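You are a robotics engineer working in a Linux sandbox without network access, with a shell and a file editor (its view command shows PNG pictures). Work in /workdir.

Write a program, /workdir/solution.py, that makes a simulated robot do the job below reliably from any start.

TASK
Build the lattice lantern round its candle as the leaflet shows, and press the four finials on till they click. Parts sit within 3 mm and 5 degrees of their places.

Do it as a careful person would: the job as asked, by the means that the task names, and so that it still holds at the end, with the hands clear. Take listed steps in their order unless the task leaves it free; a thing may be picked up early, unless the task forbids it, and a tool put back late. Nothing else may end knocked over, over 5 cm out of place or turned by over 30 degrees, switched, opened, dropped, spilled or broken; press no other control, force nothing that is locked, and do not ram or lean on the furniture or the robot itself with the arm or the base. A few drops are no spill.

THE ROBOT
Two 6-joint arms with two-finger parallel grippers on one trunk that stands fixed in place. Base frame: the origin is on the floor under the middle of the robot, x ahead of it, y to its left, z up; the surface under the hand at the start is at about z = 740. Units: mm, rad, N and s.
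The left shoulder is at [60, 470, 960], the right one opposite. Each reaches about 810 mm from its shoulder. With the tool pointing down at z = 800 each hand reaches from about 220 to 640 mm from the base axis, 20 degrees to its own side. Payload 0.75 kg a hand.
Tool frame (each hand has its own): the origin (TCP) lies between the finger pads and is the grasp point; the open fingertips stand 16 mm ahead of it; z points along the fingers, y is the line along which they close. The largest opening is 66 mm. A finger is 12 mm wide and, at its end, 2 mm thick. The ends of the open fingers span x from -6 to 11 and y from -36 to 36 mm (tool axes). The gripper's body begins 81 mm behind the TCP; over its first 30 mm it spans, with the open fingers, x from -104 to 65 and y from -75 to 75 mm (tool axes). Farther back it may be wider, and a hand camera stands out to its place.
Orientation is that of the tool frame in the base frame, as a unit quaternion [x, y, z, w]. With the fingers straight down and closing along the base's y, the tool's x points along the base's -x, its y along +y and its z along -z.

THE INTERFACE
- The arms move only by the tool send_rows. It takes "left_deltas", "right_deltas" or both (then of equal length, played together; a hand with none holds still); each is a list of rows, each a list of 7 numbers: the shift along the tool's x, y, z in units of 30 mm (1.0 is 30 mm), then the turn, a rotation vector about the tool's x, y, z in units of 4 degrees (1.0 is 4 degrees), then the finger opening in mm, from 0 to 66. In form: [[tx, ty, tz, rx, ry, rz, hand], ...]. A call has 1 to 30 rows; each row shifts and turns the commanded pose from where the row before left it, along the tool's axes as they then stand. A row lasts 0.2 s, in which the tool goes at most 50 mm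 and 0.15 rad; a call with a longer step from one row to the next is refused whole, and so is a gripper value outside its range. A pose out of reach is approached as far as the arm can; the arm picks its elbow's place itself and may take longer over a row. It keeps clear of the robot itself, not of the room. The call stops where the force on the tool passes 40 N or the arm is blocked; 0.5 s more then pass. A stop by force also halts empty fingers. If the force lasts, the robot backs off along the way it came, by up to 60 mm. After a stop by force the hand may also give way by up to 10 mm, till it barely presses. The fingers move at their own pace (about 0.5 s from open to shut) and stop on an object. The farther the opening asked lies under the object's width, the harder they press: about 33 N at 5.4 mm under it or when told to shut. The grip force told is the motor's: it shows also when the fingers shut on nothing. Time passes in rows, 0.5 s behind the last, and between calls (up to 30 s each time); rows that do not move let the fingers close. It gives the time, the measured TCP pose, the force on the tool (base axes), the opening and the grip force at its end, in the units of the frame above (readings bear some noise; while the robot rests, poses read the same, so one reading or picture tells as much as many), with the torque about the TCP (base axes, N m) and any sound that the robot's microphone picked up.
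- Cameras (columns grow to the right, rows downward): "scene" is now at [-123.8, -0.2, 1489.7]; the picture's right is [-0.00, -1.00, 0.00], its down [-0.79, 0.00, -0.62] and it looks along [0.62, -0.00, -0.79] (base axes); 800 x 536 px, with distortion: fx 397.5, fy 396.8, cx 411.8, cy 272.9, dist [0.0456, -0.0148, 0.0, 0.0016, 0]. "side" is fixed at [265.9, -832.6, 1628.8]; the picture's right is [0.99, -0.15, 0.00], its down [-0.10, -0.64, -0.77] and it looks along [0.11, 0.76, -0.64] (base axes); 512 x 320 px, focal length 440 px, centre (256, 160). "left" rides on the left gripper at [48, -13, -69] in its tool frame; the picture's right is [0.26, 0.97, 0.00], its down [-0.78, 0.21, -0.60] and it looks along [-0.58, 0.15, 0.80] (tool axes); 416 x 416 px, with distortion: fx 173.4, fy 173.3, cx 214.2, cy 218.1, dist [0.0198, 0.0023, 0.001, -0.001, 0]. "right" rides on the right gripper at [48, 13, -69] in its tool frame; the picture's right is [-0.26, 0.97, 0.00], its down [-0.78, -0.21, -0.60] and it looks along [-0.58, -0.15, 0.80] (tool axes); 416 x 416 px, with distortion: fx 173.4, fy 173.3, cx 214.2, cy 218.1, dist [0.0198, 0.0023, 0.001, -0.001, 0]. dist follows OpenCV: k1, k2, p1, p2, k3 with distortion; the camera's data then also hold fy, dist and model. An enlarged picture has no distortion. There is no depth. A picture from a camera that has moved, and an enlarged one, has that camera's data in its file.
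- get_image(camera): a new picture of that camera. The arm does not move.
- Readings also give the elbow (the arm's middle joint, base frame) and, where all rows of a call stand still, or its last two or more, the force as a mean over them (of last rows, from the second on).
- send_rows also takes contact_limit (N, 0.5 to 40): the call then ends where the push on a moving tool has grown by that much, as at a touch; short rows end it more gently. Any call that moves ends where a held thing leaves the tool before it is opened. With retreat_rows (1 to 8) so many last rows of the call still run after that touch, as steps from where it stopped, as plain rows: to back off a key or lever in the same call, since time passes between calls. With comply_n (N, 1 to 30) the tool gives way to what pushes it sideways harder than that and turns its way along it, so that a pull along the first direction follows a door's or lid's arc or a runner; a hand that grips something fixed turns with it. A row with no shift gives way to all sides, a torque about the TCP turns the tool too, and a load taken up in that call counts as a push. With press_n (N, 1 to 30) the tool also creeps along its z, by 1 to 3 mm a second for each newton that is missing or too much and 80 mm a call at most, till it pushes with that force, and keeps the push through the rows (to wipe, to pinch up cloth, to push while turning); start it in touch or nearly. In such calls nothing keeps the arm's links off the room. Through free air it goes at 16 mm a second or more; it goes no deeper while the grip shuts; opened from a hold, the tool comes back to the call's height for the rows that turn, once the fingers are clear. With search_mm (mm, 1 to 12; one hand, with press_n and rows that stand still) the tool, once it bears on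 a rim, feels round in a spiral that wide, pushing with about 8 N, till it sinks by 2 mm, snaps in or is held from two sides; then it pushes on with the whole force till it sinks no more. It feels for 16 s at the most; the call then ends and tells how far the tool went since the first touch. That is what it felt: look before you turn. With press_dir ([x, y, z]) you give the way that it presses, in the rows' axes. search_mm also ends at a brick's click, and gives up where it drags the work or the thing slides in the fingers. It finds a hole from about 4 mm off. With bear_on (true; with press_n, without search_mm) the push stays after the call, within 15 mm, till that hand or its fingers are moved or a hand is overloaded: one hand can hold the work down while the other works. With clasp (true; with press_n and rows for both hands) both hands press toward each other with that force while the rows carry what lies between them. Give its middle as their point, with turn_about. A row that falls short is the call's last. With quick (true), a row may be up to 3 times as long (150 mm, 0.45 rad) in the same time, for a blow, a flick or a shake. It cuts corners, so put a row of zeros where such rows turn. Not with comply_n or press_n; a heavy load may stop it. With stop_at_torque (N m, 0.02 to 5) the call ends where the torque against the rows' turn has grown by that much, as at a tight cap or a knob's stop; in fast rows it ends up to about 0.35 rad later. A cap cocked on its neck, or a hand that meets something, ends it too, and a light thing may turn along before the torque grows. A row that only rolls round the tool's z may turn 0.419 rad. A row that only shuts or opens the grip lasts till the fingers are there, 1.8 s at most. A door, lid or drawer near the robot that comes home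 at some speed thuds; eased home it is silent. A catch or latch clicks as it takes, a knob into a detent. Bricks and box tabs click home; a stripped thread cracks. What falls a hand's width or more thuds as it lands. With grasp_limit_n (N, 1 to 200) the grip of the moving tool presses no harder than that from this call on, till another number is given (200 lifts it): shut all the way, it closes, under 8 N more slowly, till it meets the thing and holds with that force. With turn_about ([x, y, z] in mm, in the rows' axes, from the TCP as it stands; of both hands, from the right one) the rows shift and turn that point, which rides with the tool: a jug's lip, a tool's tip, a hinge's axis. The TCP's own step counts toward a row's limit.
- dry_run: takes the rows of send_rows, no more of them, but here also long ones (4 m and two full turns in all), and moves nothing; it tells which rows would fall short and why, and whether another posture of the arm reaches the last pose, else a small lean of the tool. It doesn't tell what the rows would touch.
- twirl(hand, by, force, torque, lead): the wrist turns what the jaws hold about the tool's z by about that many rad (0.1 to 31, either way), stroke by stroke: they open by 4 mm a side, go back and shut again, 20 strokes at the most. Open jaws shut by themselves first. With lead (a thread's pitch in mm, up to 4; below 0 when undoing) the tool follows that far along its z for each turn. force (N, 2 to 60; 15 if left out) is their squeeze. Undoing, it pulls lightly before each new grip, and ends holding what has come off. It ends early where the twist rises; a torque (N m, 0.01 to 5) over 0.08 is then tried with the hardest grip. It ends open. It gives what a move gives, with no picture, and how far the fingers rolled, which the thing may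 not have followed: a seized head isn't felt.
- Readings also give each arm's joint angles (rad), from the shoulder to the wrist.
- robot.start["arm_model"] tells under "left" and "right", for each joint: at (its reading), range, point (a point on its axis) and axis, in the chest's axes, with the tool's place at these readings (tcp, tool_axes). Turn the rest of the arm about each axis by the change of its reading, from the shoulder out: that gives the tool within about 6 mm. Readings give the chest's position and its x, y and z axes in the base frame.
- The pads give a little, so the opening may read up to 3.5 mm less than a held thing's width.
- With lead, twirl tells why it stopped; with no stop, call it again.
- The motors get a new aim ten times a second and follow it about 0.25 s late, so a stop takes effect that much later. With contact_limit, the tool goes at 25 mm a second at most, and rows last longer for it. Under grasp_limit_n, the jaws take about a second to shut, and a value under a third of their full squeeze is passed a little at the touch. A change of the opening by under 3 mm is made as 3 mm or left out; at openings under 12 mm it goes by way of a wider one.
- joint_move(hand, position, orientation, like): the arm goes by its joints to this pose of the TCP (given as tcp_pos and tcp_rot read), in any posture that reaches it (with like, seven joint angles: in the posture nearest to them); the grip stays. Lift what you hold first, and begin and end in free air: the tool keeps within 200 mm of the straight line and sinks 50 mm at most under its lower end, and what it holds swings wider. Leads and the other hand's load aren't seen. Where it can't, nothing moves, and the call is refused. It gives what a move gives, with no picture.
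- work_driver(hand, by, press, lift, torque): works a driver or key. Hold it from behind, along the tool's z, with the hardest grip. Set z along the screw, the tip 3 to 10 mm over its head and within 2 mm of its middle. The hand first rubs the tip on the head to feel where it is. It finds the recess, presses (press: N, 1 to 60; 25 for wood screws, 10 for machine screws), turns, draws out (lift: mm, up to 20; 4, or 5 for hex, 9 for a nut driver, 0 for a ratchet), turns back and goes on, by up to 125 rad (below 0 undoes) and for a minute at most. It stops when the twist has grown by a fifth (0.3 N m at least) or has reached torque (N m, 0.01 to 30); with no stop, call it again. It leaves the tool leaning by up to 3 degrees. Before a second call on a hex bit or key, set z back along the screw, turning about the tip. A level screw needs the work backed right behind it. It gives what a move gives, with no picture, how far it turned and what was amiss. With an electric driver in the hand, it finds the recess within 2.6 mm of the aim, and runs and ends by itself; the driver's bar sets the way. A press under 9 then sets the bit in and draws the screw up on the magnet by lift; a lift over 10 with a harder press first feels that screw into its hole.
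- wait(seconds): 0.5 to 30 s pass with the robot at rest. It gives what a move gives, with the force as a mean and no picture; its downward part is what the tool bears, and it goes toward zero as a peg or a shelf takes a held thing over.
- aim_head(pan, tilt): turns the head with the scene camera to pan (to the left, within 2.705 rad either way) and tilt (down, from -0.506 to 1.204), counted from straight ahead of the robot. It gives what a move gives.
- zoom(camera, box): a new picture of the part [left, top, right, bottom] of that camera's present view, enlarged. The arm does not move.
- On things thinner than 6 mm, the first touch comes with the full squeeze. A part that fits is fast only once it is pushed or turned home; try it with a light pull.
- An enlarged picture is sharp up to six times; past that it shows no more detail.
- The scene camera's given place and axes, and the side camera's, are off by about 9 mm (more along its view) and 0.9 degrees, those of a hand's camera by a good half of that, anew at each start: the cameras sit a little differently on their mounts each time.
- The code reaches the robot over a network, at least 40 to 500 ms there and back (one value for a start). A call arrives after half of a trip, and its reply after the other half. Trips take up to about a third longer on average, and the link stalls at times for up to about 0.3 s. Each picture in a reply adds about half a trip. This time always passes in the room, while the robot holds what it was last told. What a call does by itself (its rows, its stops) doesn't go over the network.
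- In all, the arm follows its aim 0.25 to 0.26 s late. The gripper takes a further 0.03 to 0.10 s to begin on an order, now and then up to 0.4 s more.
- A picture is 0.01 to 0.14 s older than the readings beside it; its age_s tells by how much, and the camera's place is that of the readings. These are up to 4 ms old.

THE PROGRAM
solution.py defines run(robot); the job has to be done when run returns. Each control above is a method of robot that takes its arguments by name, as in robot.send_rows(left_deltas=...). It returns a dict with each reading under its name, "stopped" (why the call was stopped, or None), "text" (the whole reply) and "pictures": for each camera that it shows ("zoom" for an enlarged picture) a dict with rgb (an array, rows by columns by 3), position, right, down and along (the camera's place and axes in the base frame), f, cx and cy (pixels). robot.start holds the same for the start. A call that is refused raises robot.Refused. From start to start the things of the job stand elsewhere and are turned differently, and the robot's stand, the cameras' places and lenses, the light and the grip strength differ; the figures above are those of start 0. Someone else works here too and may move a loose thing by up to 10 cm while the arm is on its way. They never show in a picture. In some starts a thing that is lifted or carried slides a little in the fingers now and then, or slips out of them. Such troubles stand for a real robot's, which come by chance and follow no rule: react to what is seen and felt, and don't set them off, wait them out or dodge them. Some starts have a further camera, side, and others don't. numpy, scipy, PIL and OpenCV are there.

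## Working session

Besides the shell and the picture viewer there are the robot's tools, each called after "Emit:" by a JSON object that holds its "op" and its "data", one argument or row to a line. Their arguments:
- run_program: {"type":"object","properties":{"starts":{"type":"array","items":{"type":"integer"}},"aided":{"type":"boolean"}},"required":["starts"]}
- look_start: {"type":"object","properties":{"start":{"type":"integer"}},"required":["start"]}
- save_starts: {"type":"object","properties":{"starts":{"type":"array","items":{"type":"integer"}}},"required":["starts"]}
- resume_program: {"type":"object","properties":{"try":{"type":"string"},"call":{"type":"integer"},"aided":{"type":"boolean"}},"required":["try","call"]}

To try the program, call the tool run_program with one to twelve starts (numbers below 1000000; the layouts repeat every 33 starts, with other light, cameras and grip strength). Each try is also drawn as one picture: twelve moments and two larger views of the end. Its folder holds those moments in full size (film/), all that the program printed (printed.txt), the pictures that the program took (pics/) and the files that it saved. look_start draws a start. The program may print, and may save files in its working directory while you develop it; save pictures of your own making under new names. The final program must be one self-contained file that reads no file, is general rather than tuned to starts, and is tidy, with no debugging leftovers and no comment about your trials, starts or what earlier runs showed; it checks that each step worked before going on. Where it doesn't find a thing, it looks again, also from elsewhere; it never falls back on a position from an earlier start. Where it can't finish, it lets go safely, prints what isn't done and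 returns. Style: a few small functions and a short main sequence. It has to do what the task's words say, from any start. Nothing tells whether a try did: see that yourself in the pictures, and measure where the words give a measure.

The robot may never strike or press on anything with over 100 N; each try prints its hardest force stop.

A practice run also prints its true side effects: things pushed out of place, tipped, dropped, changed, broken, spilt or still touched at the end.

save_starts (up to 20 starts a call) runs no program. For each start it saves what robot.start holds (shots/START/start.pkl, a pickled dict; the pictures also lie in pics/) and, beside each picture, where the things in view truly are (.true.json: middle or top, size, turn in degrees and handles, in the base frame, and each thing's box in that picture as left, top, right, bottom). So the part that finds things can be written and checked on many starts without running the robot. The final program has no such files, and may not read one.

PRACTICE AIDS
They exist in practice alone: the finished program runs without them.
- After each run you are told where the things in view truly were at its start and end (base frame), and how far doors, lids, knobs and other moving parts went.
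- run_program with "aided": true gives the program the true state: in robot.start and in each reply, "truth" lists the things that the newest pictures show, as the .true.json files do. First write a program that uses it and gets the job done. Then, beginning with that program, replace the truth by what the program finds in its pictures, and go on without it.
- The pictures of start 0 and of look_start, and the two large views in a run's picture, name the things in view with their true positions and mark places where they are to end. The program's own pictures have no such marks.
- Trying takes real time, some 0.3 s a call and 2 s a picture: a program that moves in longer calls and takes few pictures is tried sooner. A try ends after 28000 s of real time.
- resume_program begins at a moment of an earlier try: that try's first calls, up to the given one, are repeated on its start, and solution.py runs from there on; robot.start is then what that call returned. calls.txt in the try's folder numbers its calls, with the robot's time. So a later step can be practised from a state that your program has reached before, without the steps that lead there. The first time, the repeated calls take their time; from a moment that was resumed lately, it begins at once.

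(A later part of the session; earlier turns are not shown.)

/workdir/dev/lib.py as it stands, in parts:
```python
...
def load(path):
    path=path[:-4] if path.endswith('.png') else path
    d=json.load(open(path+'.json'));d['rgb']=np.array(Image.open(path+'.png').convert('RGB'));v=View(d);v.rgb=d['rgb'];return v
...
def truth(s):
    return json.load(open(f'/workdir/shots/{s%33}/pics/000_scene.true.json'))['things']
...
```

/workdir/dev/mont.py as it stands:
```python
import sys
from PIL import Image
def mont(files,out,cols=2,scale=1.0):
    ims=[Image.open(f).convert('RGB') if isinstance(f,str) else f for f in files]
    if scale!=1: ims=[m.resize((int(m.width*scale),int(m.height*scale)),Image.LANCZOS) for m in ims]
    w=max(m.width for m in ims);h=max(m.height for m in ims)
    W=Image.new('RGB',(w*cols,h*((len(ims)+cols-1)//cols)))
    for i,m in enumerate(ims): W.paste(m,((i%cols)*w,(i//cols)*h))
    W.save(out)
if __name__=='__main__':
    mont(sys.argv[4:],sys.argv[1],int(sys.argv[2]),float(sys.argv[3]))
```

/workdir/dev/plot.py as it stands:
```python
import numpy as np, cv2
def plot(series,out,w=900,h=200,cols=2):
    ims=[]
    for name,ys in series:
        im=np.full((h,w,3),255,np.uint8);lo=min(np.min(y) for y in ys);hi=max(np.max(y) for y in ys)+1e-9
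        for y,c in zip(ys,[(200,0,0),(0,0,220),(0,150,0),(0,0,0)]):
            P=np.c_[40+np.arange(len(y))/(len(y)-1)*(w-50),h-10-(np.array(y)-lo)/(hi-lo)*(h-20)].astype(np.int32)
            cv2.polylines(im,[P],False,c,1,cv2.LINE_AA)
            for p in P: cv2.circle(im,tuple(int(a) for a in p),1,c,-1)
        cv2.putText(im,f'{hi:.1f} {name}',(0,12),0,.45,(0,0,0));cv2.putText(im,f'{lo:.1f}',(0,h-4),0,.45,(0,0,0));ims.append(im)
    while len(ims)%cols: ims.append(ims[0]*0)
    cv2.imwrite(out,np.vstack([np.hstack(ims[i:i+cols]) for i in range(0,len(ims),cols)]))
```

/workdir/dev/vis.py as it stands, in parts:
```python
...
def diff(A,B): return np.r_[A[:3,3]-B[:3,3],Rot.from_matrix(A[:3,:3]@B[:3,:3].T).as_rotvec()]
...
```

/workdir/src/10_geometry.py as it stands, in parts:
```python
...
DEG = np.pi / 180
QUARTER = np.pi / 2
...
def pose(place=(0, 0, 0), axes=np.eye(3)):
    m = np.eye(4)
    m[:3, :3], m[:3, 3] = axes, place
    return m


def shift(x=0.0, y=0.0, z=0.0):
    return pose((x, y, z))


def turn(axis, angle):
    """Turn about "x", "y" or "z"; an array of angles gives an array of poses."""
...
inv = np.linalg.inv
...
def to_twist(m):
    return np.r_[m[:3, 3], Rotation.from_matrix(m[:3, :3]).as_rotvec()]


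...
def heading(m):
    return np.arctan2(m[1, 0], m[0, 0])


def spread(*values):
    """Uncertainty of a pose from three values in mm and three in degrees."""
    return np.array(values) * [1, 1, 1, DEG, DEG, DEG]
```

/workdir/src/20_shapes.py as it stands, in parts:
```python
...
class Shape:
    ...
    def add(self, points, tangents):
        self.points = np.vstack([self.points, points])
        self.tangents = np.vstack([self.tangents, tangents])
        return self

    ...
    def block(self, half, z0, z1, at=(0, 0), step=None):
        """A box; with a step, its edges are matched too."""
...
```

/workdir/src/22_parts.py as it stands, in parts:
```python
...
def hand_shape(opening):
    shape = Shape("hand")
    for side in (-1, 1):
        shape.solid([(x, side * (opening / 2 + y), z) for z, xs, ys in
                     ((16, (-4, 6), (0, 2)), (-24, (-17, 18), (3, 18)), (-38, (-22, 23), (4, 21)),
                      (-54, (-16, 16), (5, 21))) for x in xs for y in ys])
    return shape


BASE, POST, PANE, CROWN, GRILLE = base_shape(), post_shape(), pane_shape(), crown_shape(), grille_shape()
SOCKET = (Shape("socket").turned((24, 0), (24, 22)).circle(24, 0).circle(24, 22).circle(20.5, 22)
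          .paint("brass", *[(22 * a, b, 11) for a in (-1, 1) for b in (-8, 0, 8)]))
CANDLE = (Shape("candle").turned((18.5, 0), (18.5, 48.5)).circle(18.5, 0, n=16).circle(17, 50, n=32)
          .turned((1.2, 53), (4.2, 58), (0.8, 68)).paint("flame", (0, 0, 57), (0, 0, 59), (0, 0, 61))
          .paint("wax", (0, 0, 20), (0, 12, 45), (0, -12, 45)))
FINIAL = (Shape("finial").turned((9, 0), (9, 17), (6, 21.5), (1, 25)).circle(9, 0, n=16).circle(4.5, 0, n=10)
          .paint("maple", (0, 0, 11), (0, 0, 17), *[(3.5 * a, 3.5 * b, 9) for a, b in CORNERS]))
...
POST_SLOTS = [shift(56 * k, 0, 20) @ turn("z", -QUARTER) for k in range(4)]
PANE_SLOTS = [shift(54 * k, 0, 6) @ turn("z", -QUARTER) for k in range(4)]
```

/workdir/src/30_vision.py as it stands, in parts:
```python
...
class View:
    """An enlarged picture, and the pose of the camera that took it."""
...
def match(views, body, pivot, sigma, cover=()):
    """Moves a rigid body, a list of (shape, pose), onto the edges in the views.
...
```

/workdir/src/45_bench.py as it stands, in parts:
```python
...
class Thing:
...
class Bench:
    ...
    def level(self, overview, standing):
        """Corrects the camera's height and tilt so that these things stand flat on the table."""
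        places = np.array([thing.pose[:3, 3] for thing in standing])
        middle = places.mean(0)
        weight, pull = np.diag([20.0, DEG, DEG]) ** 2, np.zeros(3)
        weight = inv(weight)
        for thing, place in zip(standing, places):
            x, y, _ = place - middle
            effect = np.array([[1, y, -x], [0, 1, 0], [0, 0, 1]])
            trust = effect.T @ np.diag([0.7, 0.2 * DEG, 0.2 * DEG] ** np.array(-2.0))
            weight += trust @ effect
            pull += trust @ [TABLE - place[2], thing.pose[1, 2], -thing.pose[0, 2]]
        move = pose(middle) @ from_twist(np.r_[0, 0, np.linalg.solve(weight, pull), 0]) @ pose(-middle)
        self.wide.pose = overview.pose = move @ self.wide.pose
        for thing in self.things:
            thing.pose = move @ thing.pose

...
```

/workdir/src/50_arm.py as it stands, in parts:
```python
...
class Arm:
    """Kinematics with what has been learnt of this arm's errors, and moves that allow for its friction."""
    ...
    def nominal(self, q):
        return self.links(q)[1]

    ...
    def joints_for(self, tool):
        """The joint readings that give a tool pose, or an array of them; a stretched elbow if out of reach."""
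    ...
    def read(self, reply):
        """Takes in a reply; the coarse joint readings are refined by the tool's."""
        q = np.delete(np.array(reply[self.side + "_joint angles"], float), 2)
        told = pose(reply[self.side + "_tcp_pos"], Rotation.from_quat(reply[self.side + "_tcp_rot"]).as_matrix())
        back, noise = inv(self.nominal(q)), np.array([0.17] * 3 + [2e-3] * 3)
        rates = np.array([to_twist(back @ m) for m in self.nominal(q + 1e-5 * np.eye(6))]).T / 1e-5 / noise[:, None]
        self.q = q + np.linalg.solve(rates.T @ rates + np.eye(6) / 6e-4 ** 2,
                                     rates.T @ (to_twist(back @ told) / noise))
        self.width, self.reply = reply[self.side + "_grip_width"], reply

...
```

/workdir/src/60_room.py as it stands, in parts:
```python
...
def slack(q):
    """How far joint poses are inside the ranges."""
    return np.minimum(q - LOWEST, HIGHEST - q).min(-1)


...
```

```bash
cd /workdir/dev; cat > t9.py <<'E'
from lib import *
from plot import plot
log,mount=pickle.load(open(sorted(glob.glob('../runs/*/log.pkl'))[-1],'rb'))
class R: start=pickle.load(open('../shots/12/start.pkl','rb'))
arm=Arm(R,'left');L=shift(457,47,740)@turn('z',87*DEG)
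v=View(log[0][3]);C,q,_=match([v],[(BASE,L)],v.pose,spread(15,15,15,3,3,3));L=C@L;print(q)
S=[];F=[];P=[];W=[];T0=None
for aim,q,rep,p in log:
    v=View(p);pic=v.pose.copy();v.pose=arm.nominal(q)@mount;C,ql,_=match([v],[(BASE,L)],v.pose,spread(1.5,1.5,1.5,.5,.5,.5))
    seen=inv(C)@v.pose@inv(mount)
    if T0 is None: T0=seen
    raw=np.delete(rep['left_joint angles'],2);told=pose(rep['left_tcp_pos'],Rotation.from_quat(rep['left_tcp_rot']).as_matrix())
    tip=shift(z=110)
    S.append([to_twist(inv(T0@tip)@m@tip)*[1,1,1,1e3,1e3,1e3] for m in (seen,arm.nominal(raw),told,arm.nominal(aim))])
S=np.array(S);S-=S.mean(0);
for k,n in ((1,'raw joints'),(2,'told pose'),(3,'aim')): print(n,np.diff(S[:,k]-S[:,0],axis=0).std(0)/2**.5)
plot([(n,[S[:,k,i] for k in range(4)]) for i,n in enumerate('x y z rx ry rz'.split())],'../pics/a.png',w=800,h=260,cols=2)
E
python t9.py
```

```text
0.9296084646004263
raw joints [0.27 0.22 0.23 0.29 0.85 0.39]
told pose [0.14 0.1  0.07 0.53 0.79 0.43]
aim [0.48 0.14 0.24 0.24 1.63 0.33]
```

View /workdir/pics/a.png

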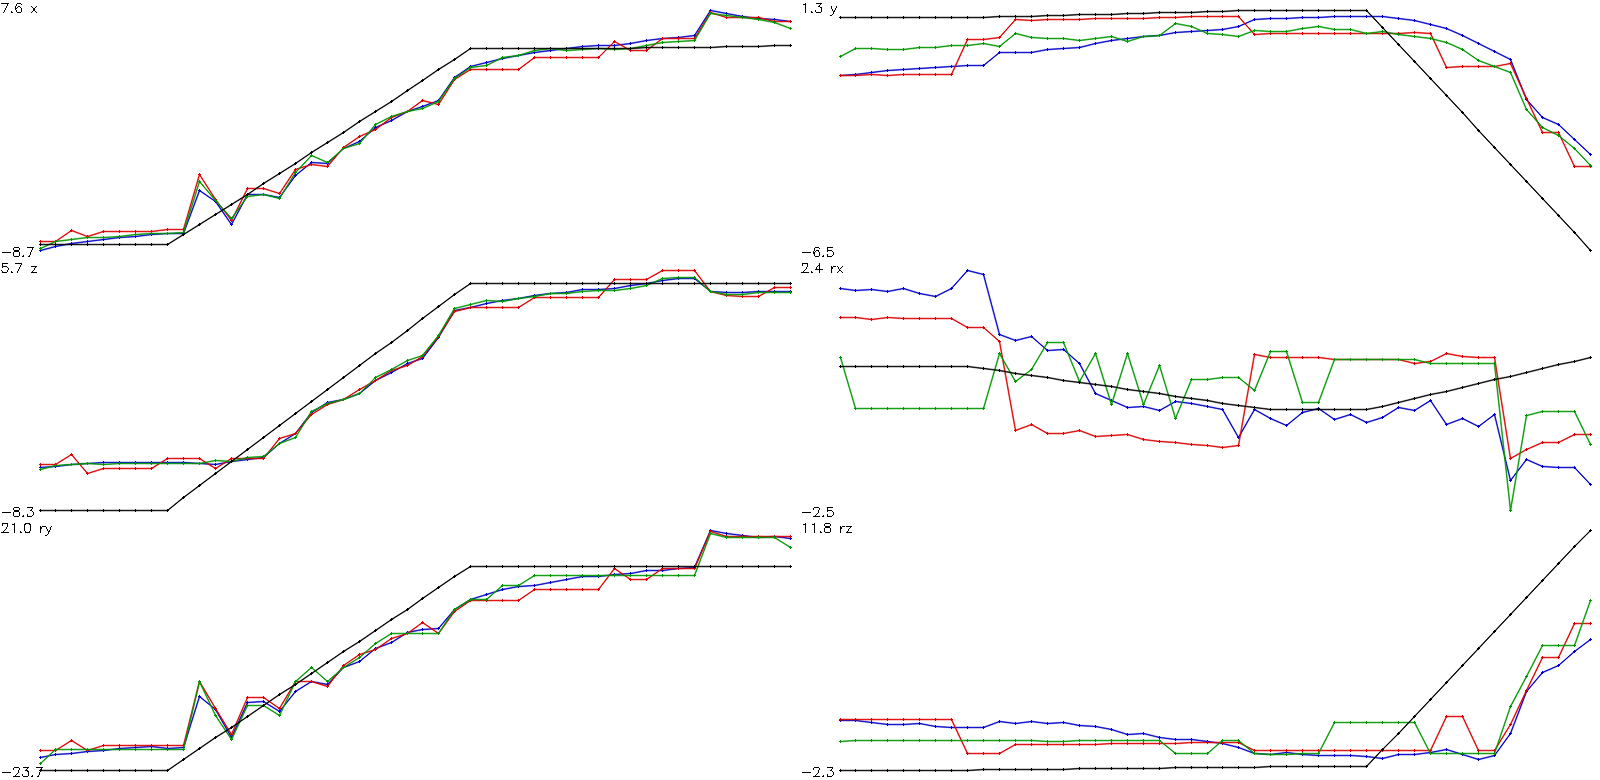

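```bash
cd /workdir/src
python - <<'E'
s=open('50_arm.py').read()
s=s.replace("np.array([0.17] * 3 + [2e-3] * 3)","np.array([0.1] * 3 + [1e-3] * 3)")
open('50_arm.py','w').write(s)
s=open('22_parts.py').read()
s=s.replace('''for x in xs for y in ys])
    return shape''','''for x in xs for y in ys])
    shape.block((22, 68), -82, -54).block(32, -135, -82).block(30, -230, -135)
    return shape.block((30, 22), -125, -82, (-76, 0))''')
s+='''
# Each part's places in the frame of the base.
ROUND = turn("z", np.arange(24) * 15 * DEG)
SQUARE = turn("z", np.arange(4) * QUARTER)
SEATS = {SOCKET: [shift(z=22)],
         CANDLE: [shift(z=25)],
         POST: list(SQUARE @ shift(-54, -54, 22)),
         PANE: list(SQUARE @ shift(0, -54, 22)),
         CROWN: [shift(z=152)],
         FINIAL: list(SQUARE @ shift(-54, -54, 166)),
         GRILLE: [shift(z=160)]}
'''
open('22_parts.py','w').write(s)
s=open('45_bench.py').read()
s=s.replace("middle = places.mean(0)","middle = self.wide.pose[:3, 3]")
s=s.replace("x, y, _ = place - middle","x, y, _ = place - middle")
s=s.replace('''        weight, pull = np.diag([20.0, DEG, DEG]) ** 2, np.zeros(3)
        weight = inv(weight)
''','''        weight, pull = inv(np.diag([15.0, DEG, DEG]) ** 2), np.zeros(3)
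''')
open('45_bench.py','w').write(s)
E
cat > 65_plan.py <<'E'


# ---------------------------------------------------------------- choosing hand, grip and place

def pinches(spots, yaws, tilts, beyond=5.0):
    """Tool poses in a part's frame whose fingertips reach so far beyond a spot on it."""
    return np.array([yaw @ pose(spot) @ turn("y", np.pi - tilt * DEG) @ shift(z=beyond - 16)
                     for yaw in yaws for spot in spots for tilt in tilts])


class Handling:
    """How a part is held: by which grips, at what width, with how much room to either side, and how
    deep it goes into its place. Its twins are the turns that leave it the same."""

    def __init__(self, grips, width, room, depth, twins, best_tilt=10):
        self.grips, self.width, self.room, self.depth, self.twins = grips, width, room, depth, twins
        self.costs = ((np.arccos(-grips[:, 2, 2]) / DEG - best_tilt) / 45) ** 2


HANDLING = {
    BASE: Handling(pinches([(0, 0, 26.5)], ROUND, (0, 10, 20), 2.0), 58, 4, 0, SQUARE),
    SOCKET: Handling(pinches([(0, 0, 15)], ROUND, range(0, 61, 10)), 48, 8, 6, ROUND),
    CANDLE: Handling(pinches([(0, 0, 37)], ROUND, range(0, 71, 10)), 37, 9, 19, ROUND),
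    POST: Handling(pinches([(0, 0, 112)], SQUARE, range(0, 61, 5)), 20, 7, 15, SQUARE[:1]),
    PANE: Handling(pinches([(x, 0, 124) for x in (-24, -12, 0, 12, 24)], SQUARE[::2], range(0, 71, 7)),
                   5, 7, 130, SQUARE[::2]),
    CROWN: Handling(pinches([(x, y, 8) for x in (-15, 0, 15) for y in (-53, 53)], SQUARE, range(0, 51, 10), 4.0),
                    34, 8, 25, SQUARE),
    GRILLE: Handling(pinches([(0, 0, 28)], ROUND, range(0, 61, 10)), 20, 8, 6, SQUARE),
    FINIAL: Handling(pinches([(0, 0, 10)], ROUND, range(30, 101, 10), 3.5), 18, 6, 11, ROUND, 50)}
HANDLING[BASE] = Handling(pinches([(0, 0, 27.5)], ROUND, range(0, 61, 10), 0.0), 58, 4, 0, SQUARE)
STAND_OFF = 40.0


def strain(arm, tools, lift):
    """How badly the arm is placed for these tool poses, for backing off them and for lifting from them."""
    q = arm.joints_for(np.array([tools, tools @ shift(z=-STAND_OFF), shift(z=lift) @ tools]))
    spare = np.where(np.ptp(q, axis=0).max(-1) < 0.9, slack(q).min(0), -1)
    return np.where(spare > 0, 12 * np.maximum(0.35 - spare, 0) ** 2, np.inf)


def lift_of(thing):
    """How far a thing is raised before it is carried off."""
    return 42.0 if thing.shape is PANE else 28.0


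def reach_costs(arm, thing, goals, rise):
    """The cost of moving a thing to each of the goals, in each of its turns, by each of its grips."""
    how = HANDLING[thing.shape]
    taking = strain(arm, thing.pose @ how.grips, lift_of(thing)) + how.costs
    costs = np.full((len(goals), len(how.twins), len(taking)), np.inf)
    able = np.isfinite(taking)
    if able.any():
        tools = np.array(goals)[:, None, None] @ how.twins[:, None] @ how.grips[able]
        costs[..., able] = taking[able] + strain(arm, tools, rise)
    return costs
E
cd ../dev; cat > t10.py <<'E'
from lib import *
class R: start=pickle.load(open('../shots/12/start.pkl','rb'))
arms=[Arm(R,'left'),Arm(R,'right')]
seen=set()
for s in range(33):
    T=truth(s);x0,y0=[t for t in T if t['name']=='grooved post'][0]['centre'][:2]
    if (x0,y0) in seen: continue
    seen.add((x0,y0));t0=time.time()
    posts=[Thing(POST,shift(x0,y0,740)@m) for m in POST_SLOTS];panes=[Thing(PANE,shift(x0+3,y0-325,740)@m) for m in PANE_SLOTS]
    sites=np.array([shift(x0+dx,y0+dy,740)@turn('z',a*DEG) for dx in(-55,-30,0) for dy in range(-180,-99,20) for a in (-30,-15,0,15,30,45)])
    tot=0;det=[]
    for things in (posts,panes):
        sh=things[0].shape;goals=(sites[:,None]@np.array(SEATS[sh])).reshape(-1,4,4)
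        c=np.array([[reach_costs(a,t,goals,HANDLING[sh].depth+15).min((1,2)).reshape(-1,4) for a in arms] for t in things])
        m=c.min(1);per=np.array([m[np.arange(4),:,list(p)].sum(0) for p in itertools.permutations(range(4))]);det.append(per.min(0));tot=tot+per.min(0)
    print((x0,y0),'feasible posts',np.isfinite(det[0]).sum(),'panes',np.isfinite(det[1]).sum(),'both',np.isfinite(tot).sum(),'of',len(sites),f'{time.time()-t0:.0f}s')
    for k in np.argsort(tot)[:3]: print('   ',sites[k][:2,3]-[x0,y0],round(heading(sites[k])/DEG),det[0][k].round(1),det[1][k].round(1))
E
python t10.py
```

```text
(441.0, 245.0) feasible posts 90 panes 68 both 68 of 90 0s
    [ -55. -180.] 0 0.1 2.6
    [ -30. -180.] 0 0.1 2.8
    [ -55. -180.] 15 0.0 3.0
(391.0, 145.0) feasible posts 82 panes 74 both 67 of 90 0s
    [ -55. -140.] 15 0.1 0.6
    [ -55. -160.] 15 0.5 0.3
    [ -55. -160.] 0 0.4 0.6
(441.0, 95.0) feasible posts 0 panes 52 both 0 of 90 0s
    [ -55. -180.] -30 inf 1.9
    [ -55. -180.] -15 inf 0.5
    [ -55. -180.] 0 inf 0.4
(391.0, 245.0) feasible posts 90 panes 90 both 90 of 90 0s
    [ -55. -180.] 0 0.0 0.8
    [ -55. -180.] 15 0.0 1.1
    [ -30. -180.] 0 0.0 1.1
(391.0, 195.0) feasible posts 90 panes 86 both 86 of 90 0s
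    [ -55. -180.] 0 0.1 0.7
    [ -55. -160.] 0 0.0 0.7
    [ -55. -180.] 15 0.0 0.7
(391.0, 45.0) feasible posts 86 panes 86 both 83 of 90 1s
    [ -55. -140.] 0 1.1 0.0
    [ -55. -160.] 0 1.1 0.0
    [ -30. -140.] 0 1.1 0.0
(441.0, 145.0) feasible posts 19 panes 69 both 17 of 90 0s
    [ -55. -100.] 15 0.7 2.7
    [ -55. -120.] 15 1.6 2.0
    [ -55. -100.] 0 0.9 3.1
(391.0, 95.0) feasible posts 30 panes 82 both 27 of 90 0s
    [ -55. -180.] 0 2.1 0.0
    [ -55. -180.] -15 2.0 0.1
    [ -55. -100.] 0 1.7 0.9
```

```bash
cd /workdir; ls; ls src dev; wc -l src/*; cat dev/build.sh; cat src/00* src/10_geometry.py src/20_shapes.py src/22_parts.py
```

```text
__pycache__
dev
pics
runs
shots
solution.py
src
start0
dev:
base0.py
build.sh
dims.py
fake.py
kin.py
lib.py
models.py
models2.py
mont.py
plot.py
t1.py
t10.py
t2.py
t3.py
t4.py
t5.py
t6.py
t7.py
t8.py
t9.py
vis.py
x1.py
x2.py
x3.py

src:
10_geometry.py
20_shapes.py
22_parts.py
30_vision.py
40_search.py
45_bench.py
50_arm.py
60_room.py
65_plan.py
98_debug.py
   64 src/10_geometry.py
   87 src/20_shapes.py
   89 src/22_parts.py
  115 src/30_vision.py
  103 src/40_search.py
  142 src/45_bench.py
  170 src/50_arm.py
  128 src/60_room.py
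   56 src/65_plan.py
    5 src/98_debug.py
  959 total
#!/bin/bash
# build.sh [extra files]: solution.py from the sources
cd /workdir; cat src/[0-9]*.py "$@" > solution.py; python -m py_compile solution.py; wc -l solution.py
"""Builds the lattice lantern. Lengths are in mm, angles in rad, poses are 4 x 4 matrices."""
import itertools

import cv2
import numpy as np
from scipy.spatial import ConvexHull
from scipy.spatial.transform import Rotation

TABLE = 740.0
DEG = np.pi / 180
QUARTER = np.pi / 2


# ---------------------------------------------------------------- poses

def pose(place=(0, 0, 0), axes=np.eye(3)):
    m = np.eye(4)
    m[:3, :3], m[:3, 3] = axes, place
    return m


def shift(x=0.0, y=0.0, z=0.0):
    return pose((x, y, z))


def turn(axis, angle):
    """Turn about "x", "y" or "z"; an array of angles gives an array of poses."""
    i, j = {"x": (1, 2), "y": (2, 0), "z": (0, 1)}[axis]
    m = np.tile(np.eye(4), np.shape(angle) + (1, 1))
    m[..., i, i] = m[..., j, j] = np.cos(angle)
    m[..., j, i] = np.sin(angle)
    m[..., i, j] = -np.sin(angle)
    return m


inv = np.linalg.inv


def apply(m, points):
    return np.asarray(points) @ np.swapaxes(m[..., :3, :3], -1, -2) + (
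        m[:3, 3] if m.ndim == 2 else m[..., None, :3, 3])


def from_twist(twist):
    return pose(twist[:3], Rotation.from_rotvec(twist[3:]).as_matrix())


def to_twist(m):
    return np.r_[m[:3, 3], Rotation.from_matrix(m[:3, :3]).as_rotvec()]


def apart(a, b):
    """Distance and angle between two poses."""
    twist = to_twist(inv(a) @ b)
    return np.linalg.norm(twist[:3]), np.linalg.norm(twist[3:])


def heading(m):
    return np.arctan2(m[1, 0], m[0, 0])


def spread(*values):
    """Uncertainty of a pose from three values in mm and three in degrees."""
    return np.array(values) * [1, 1, 1, DEG, DEG, DEG]


# ---------------------------------------------------------------- shapes of the things

CORNERS = [(-1, -1), (1, -1), (1, 1), (-1, 1)]


class Shape:
    """Edges and coloured spots to be matched in pictures, and convex solids that hide and obstruct."""

    def __init__(self, name=""):
        self.name = name
        self.points, self.tangents = np.zeros((0, 3)), np.zeros((0, 3))
        self.cones, self.solids, self.hulls, self.spots = [], [], [], []

    def paint(self, colour, *points):
        self.spots += [(colour, point) for point in points]
        return self

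    def add(self, points, tangents):
        self.points = np.vstack([self.points, points])
        self.tangents = np.vstack([self.tangents, tangents])
        return self

    def line(self, a, b, step=6.0):
        way = np.subtract(b, a, dtype=float)
        length = np.linalg.norm(way)
        n = max(2, round(length / step))
        return self.add(a + np.outer(np.arange(1, n + 1) / (n + 1), way), np.tile(way / length, (n, 1)))

    def loop(self, corners, step=6.0):
        for a, b in zip(corners, corners[1:] + corners[:1]):
            self.line(a, b, step)
        return self

    def square(self, half, z, at=(0, 0), step=6.0):
        hx, hy = np.broadcast_to(half, 2)
        return self.loop([(at[0] + a * hx, at[1] + b * hy, z) for a, b in CORNERS], step)

    def circle(self, radius, z, at=(0, 0), n=24):
        c, s = np.cos(np.arange(n) * 2 * np.pi / n), np.sin(np.arange(n) * 2 * np.pi / n)
        return self.add(np.c_[at[0] + radius * c, at[1] + radius * s, z + 0 * c], np.c_[-s, c, 0 * c])

    def solid(self, corners):
        self.solids.append(np.unique(np.round(ConvexHull(corners).equations, 4), axis=0))
        self.hulls.append(np.array(corners, float))
        return self

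    def block(self, half, z0, z1, at=(0, 0), step=None):
        """A box; with a step, its edges are matched too."""
        hx, hy = np.broadcast_to(half, 2)
        corners = [(at[0] + a * hx, at[1] + b * hy) for a, b in CORNERS]
        if step:
            self.square(half, z0, at, step).square(half, z1, at, step)
            for corner in corners:
                self.line((*corner, z0), (*corner, z1), step)
        return self.solid([(*corner, z) for corner in corners for z in (z0, z1)])

    def turned(self, *profile):
        """A convex body round the z axis, from (radius, z) pairs."""
        self.cones += zip(profile, profile[1:])
        around = np.arange(16) * np.pi / 8
        return self.solid([(r * np.cos(a), r * np.sin(a), z) for r, z in profile for a in around])

    def outline(self, eye):
        """Edge points and their directions, with the flanks of round bodies as seen from the eye."""
        seen = Shape().add(self.points, self.tangents)
        for (r0, z0), (r1, z1) in self.cones:
            cosine = (r0 + (r1 - r0) * (eye[2] - z0) / (z1 - z0)) / (np.hypot(*eye[:2]) + 1e-9)
            for side in (-1, 1) if abs(cosine) < 0.98 else ():
                a = np.arctan2(eye[1], eye[0]) + side * np.arccos(cosine)
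                seen.line((r0 * np.cos(a), r0 * np.sin(a), z0), (r1 * np.cos(a), r1 * np.sin(a), z1), 2.5)
        return seen.points, seen.tangents

    def hides(self, eye, points):
        hidden = np.zeros(len(points), bool)
        for planes in self.solids:
            rate = (points - eye) @ planes[:, :3].T
            meet = -(planes[:, :3] @ eye + planes[:, 3] + 0.15) / np.where(abs(rate) < 1e-9, 1e-9, rate)
            enter, leave = np.where(rate < 0, meet, 0).max(1), np.where(rate >= 0, meet, 1).min(1)
            hidden |= np.maximum(enter, 0) < np.minimum(leave, 1)
        return hidden

    def distance(self, points):
        """From the boxes round the solids to each point; below zero inside."""
        gaps = [np.maximum(hull.min(0) - points, points - hull.max(0)) for hull in self.hulls]
        return np.min([np.linalg.norm(np.maximum(g, 0), axis=-1) + np.minimum(g.max(-1), 0) for g in gaps], 0)


def base_shape():
    shape = Shape("base").block(75, 0, 22, step=8).turned((29, 22), (29, 28)).circle(24.5, 28).circle(29, 28)
    for a, b in CORNERS:
        shape.square(6.2, 22, (54 * a, 54 * b), 3).paint("walnut", (30 * a, 55 * b, 22), (55 * a, 30 * b, 22))
    return shape.paint("walnut", (0, 0, 22))


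def post_shape():
    """The origin is under the shaft; the grooves face +x and +y."""
    shape = Shape("post").block(10, 0, 130).block(5.9, -15, 0, step=3).square(10, 0, step=4)
    shape.turned((4, 130), (4, 153.4), (2.4, 155)).circle(2.4, 155, n=8)
    section = [(-10, -10), (10, -10), (10, -3), (5, -3), (5, 3), (10, 3),
               (10, 10), (3, 10), (3, 5), (-3, 5), (-3, 10), (-10, 10)]
    for corner in section:
        if 5 not in corner:
            shape.line((*corner, 0), (*corner, 130), 10)
    shape.loop([(*corner, 130) for corner in section], 4)
    return shape.paint("walnut", (0, 0, 115), (0, 0, 70), (0, 0, 25)).paint("maple", (0, 0, 147))


def pane_shape():
    shape = Shape("pane").block((48.5, 2.5), 0, 129, step=8)
    for y in (-2.5, 2.5):
        shape.loop([(-38.8, y, 8.7), (38.8, y, 8.7), (38.8, y, 120.3), (-38.8, y, 120.3)], 10)
        for flank in (-1.25, 1.25):
            for x in (-19.5, 0, 19.5):
                shape.add([(x + flank, y, z) for z in (20, 58, 77, 112)], [(0, 0, 1)] * 4)
            for z in (30.7, 45.8, 89.8, 103.8):
                shape.add([(x, y, z + flank) for x in (-30, -10, 10, 30)], [(1, 0, 0)] * 4)
    return shape.paint("maple", (-30, 0, 125), (30, 0, 125), (-44, 0, 95), (44, 0, 95))


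def crown_shape():
    shape = Shape("crown")
    for (a, b), z in itertools.product(CORNERS, (0, 14)):
        shape.circle(4.4, z, (54 * a, 54 * b), 10).line((70 * a, 70 * b, z / 2), (70 * a, 70 * b, 7 + z / 2))
        shape.paint("walnut", (54 * a, 30 * b, 14) if z else (30 * a, 54 * b, 14))
    for side, z in ((-53, 0), (53, 14)):
        shape.block((17, 70), 0, 14, (side, 0)).block((70, 17), 0, 14, (0, side))
        shape.square(70, z, step=8).square(36, z, step=8)
    return shape


def grille_shape():
    shape = Shape("grille").block(42, 6, 11, step=6).block(35.5, 0, 6)
    shape.turned((7, 11), (10, 24), (10, 32), (7, 35)).circle(7, 35, n=12)
    for a, b in itertools.product((-21, 0, 21), repeat=2):
        if a or b:
            shape.square(7, 11, (a, b), 5).paint("cherry", (a * 5 / 3, b * 5 / 3, 11))
    return shape


def hand_shape(opening):
    shape = Shape("hand")
    for side in (-1, 1):
        shape.solid([(x, side * (opening / 2 + y), z) for z, xs, ys in
                     ((16, (-4, 6), (0, 2)), (-24, (-17, 18), (3, 18)), (-38, (-22, 23), (4, 21)),
                      (-54, (-16, 16), (5, 21))) for x in xs for y in ys])
    shape.block((22, 68), -82, -54).block(32, -135, -82).block(30, -230, -135)
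    return shape.block((30, 22), -125, -82, (-76, 0))


BASE, POST, PANE, CROWN, GRILLE = base_shape(), post_shape(), pane_shape(), crown_shape(), grille_shape()
SOCKET = (Shape("socket").turned((24, 0), (24, 22)).circle(24, 0).circle(24, 22).circle(20.5, 22)
          .paint("brass", *[(22 * a, b, 11) for a in (-1, 1) for b in (-8, 0, 8)]))
CANDLE = (Shape("candle").turned((18.5, 0), (18.5, 48.5)).circle(18.5, 0, n=16).circle(17, 50, n=32)
          .turned((1.2, 53), (4.2, 58), (0.8, 68)).paint("flame", (0, 0, 57), (0, 0, 59), (0, 0, 61))
          .paint("wax", (0, 0, 20), (0, 12, 45), (0, -12, 45)))
FINIAL = (Shape("finial").turned((9, 0), (9, 17), (6, 21.5), (1, 25)).circle(9, 0, n=16).circle(4.5, 0, n=10)
          .paint("maple", (0, 0, 11), (0, 0, 17), *[(3.5 * a, 3.5 * b, 9) for a, b in CORNERS]))
POST_RACK = (Shape("post rack").block((105.5, 17.3), 0, 20, (84, 0), 10)
             .paint("pine", (-17, 0, 20), (-21, 0, 10)))
PANE_RACK = (Shape("pane rack").block((102, 58.2), 0, 36, (81, 0), 10)
             .paint("pine", (-14, 0, 36), (-21, -40, 18), (-21, 40, 18)))
POST_SLOTS = [shift(56 * k, 0, 20) @ turn("z", -QUARTER) for k in range(4)]
PANE_SLOTS = [shift(54 * k, 0, 6) @ turn("z", -QUARTER) for k in range(4)]

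# Each part's places in the frame of the base.
ROUND = turn("z", np.arange(24) * 15 * DEG)
SQUARE = turn("z", np.arange(4) * QUARTER)
SEATS = {SOCKET: [shift(z=22)],
         CANDLE: [shift(z=25)],
         POST: list(SQUARE @ shift(-54, -54, 22)),
         PANE: list(SQUARE @ shift(0, -54, 22)),
         CROWN: [shift(z=152)],
         FINIAL: list(SQUARE @ shift(-54, -54, 166)),
         GRILLE: [shift(z=160)]}cat: 'src/00*': No such file or directory
```

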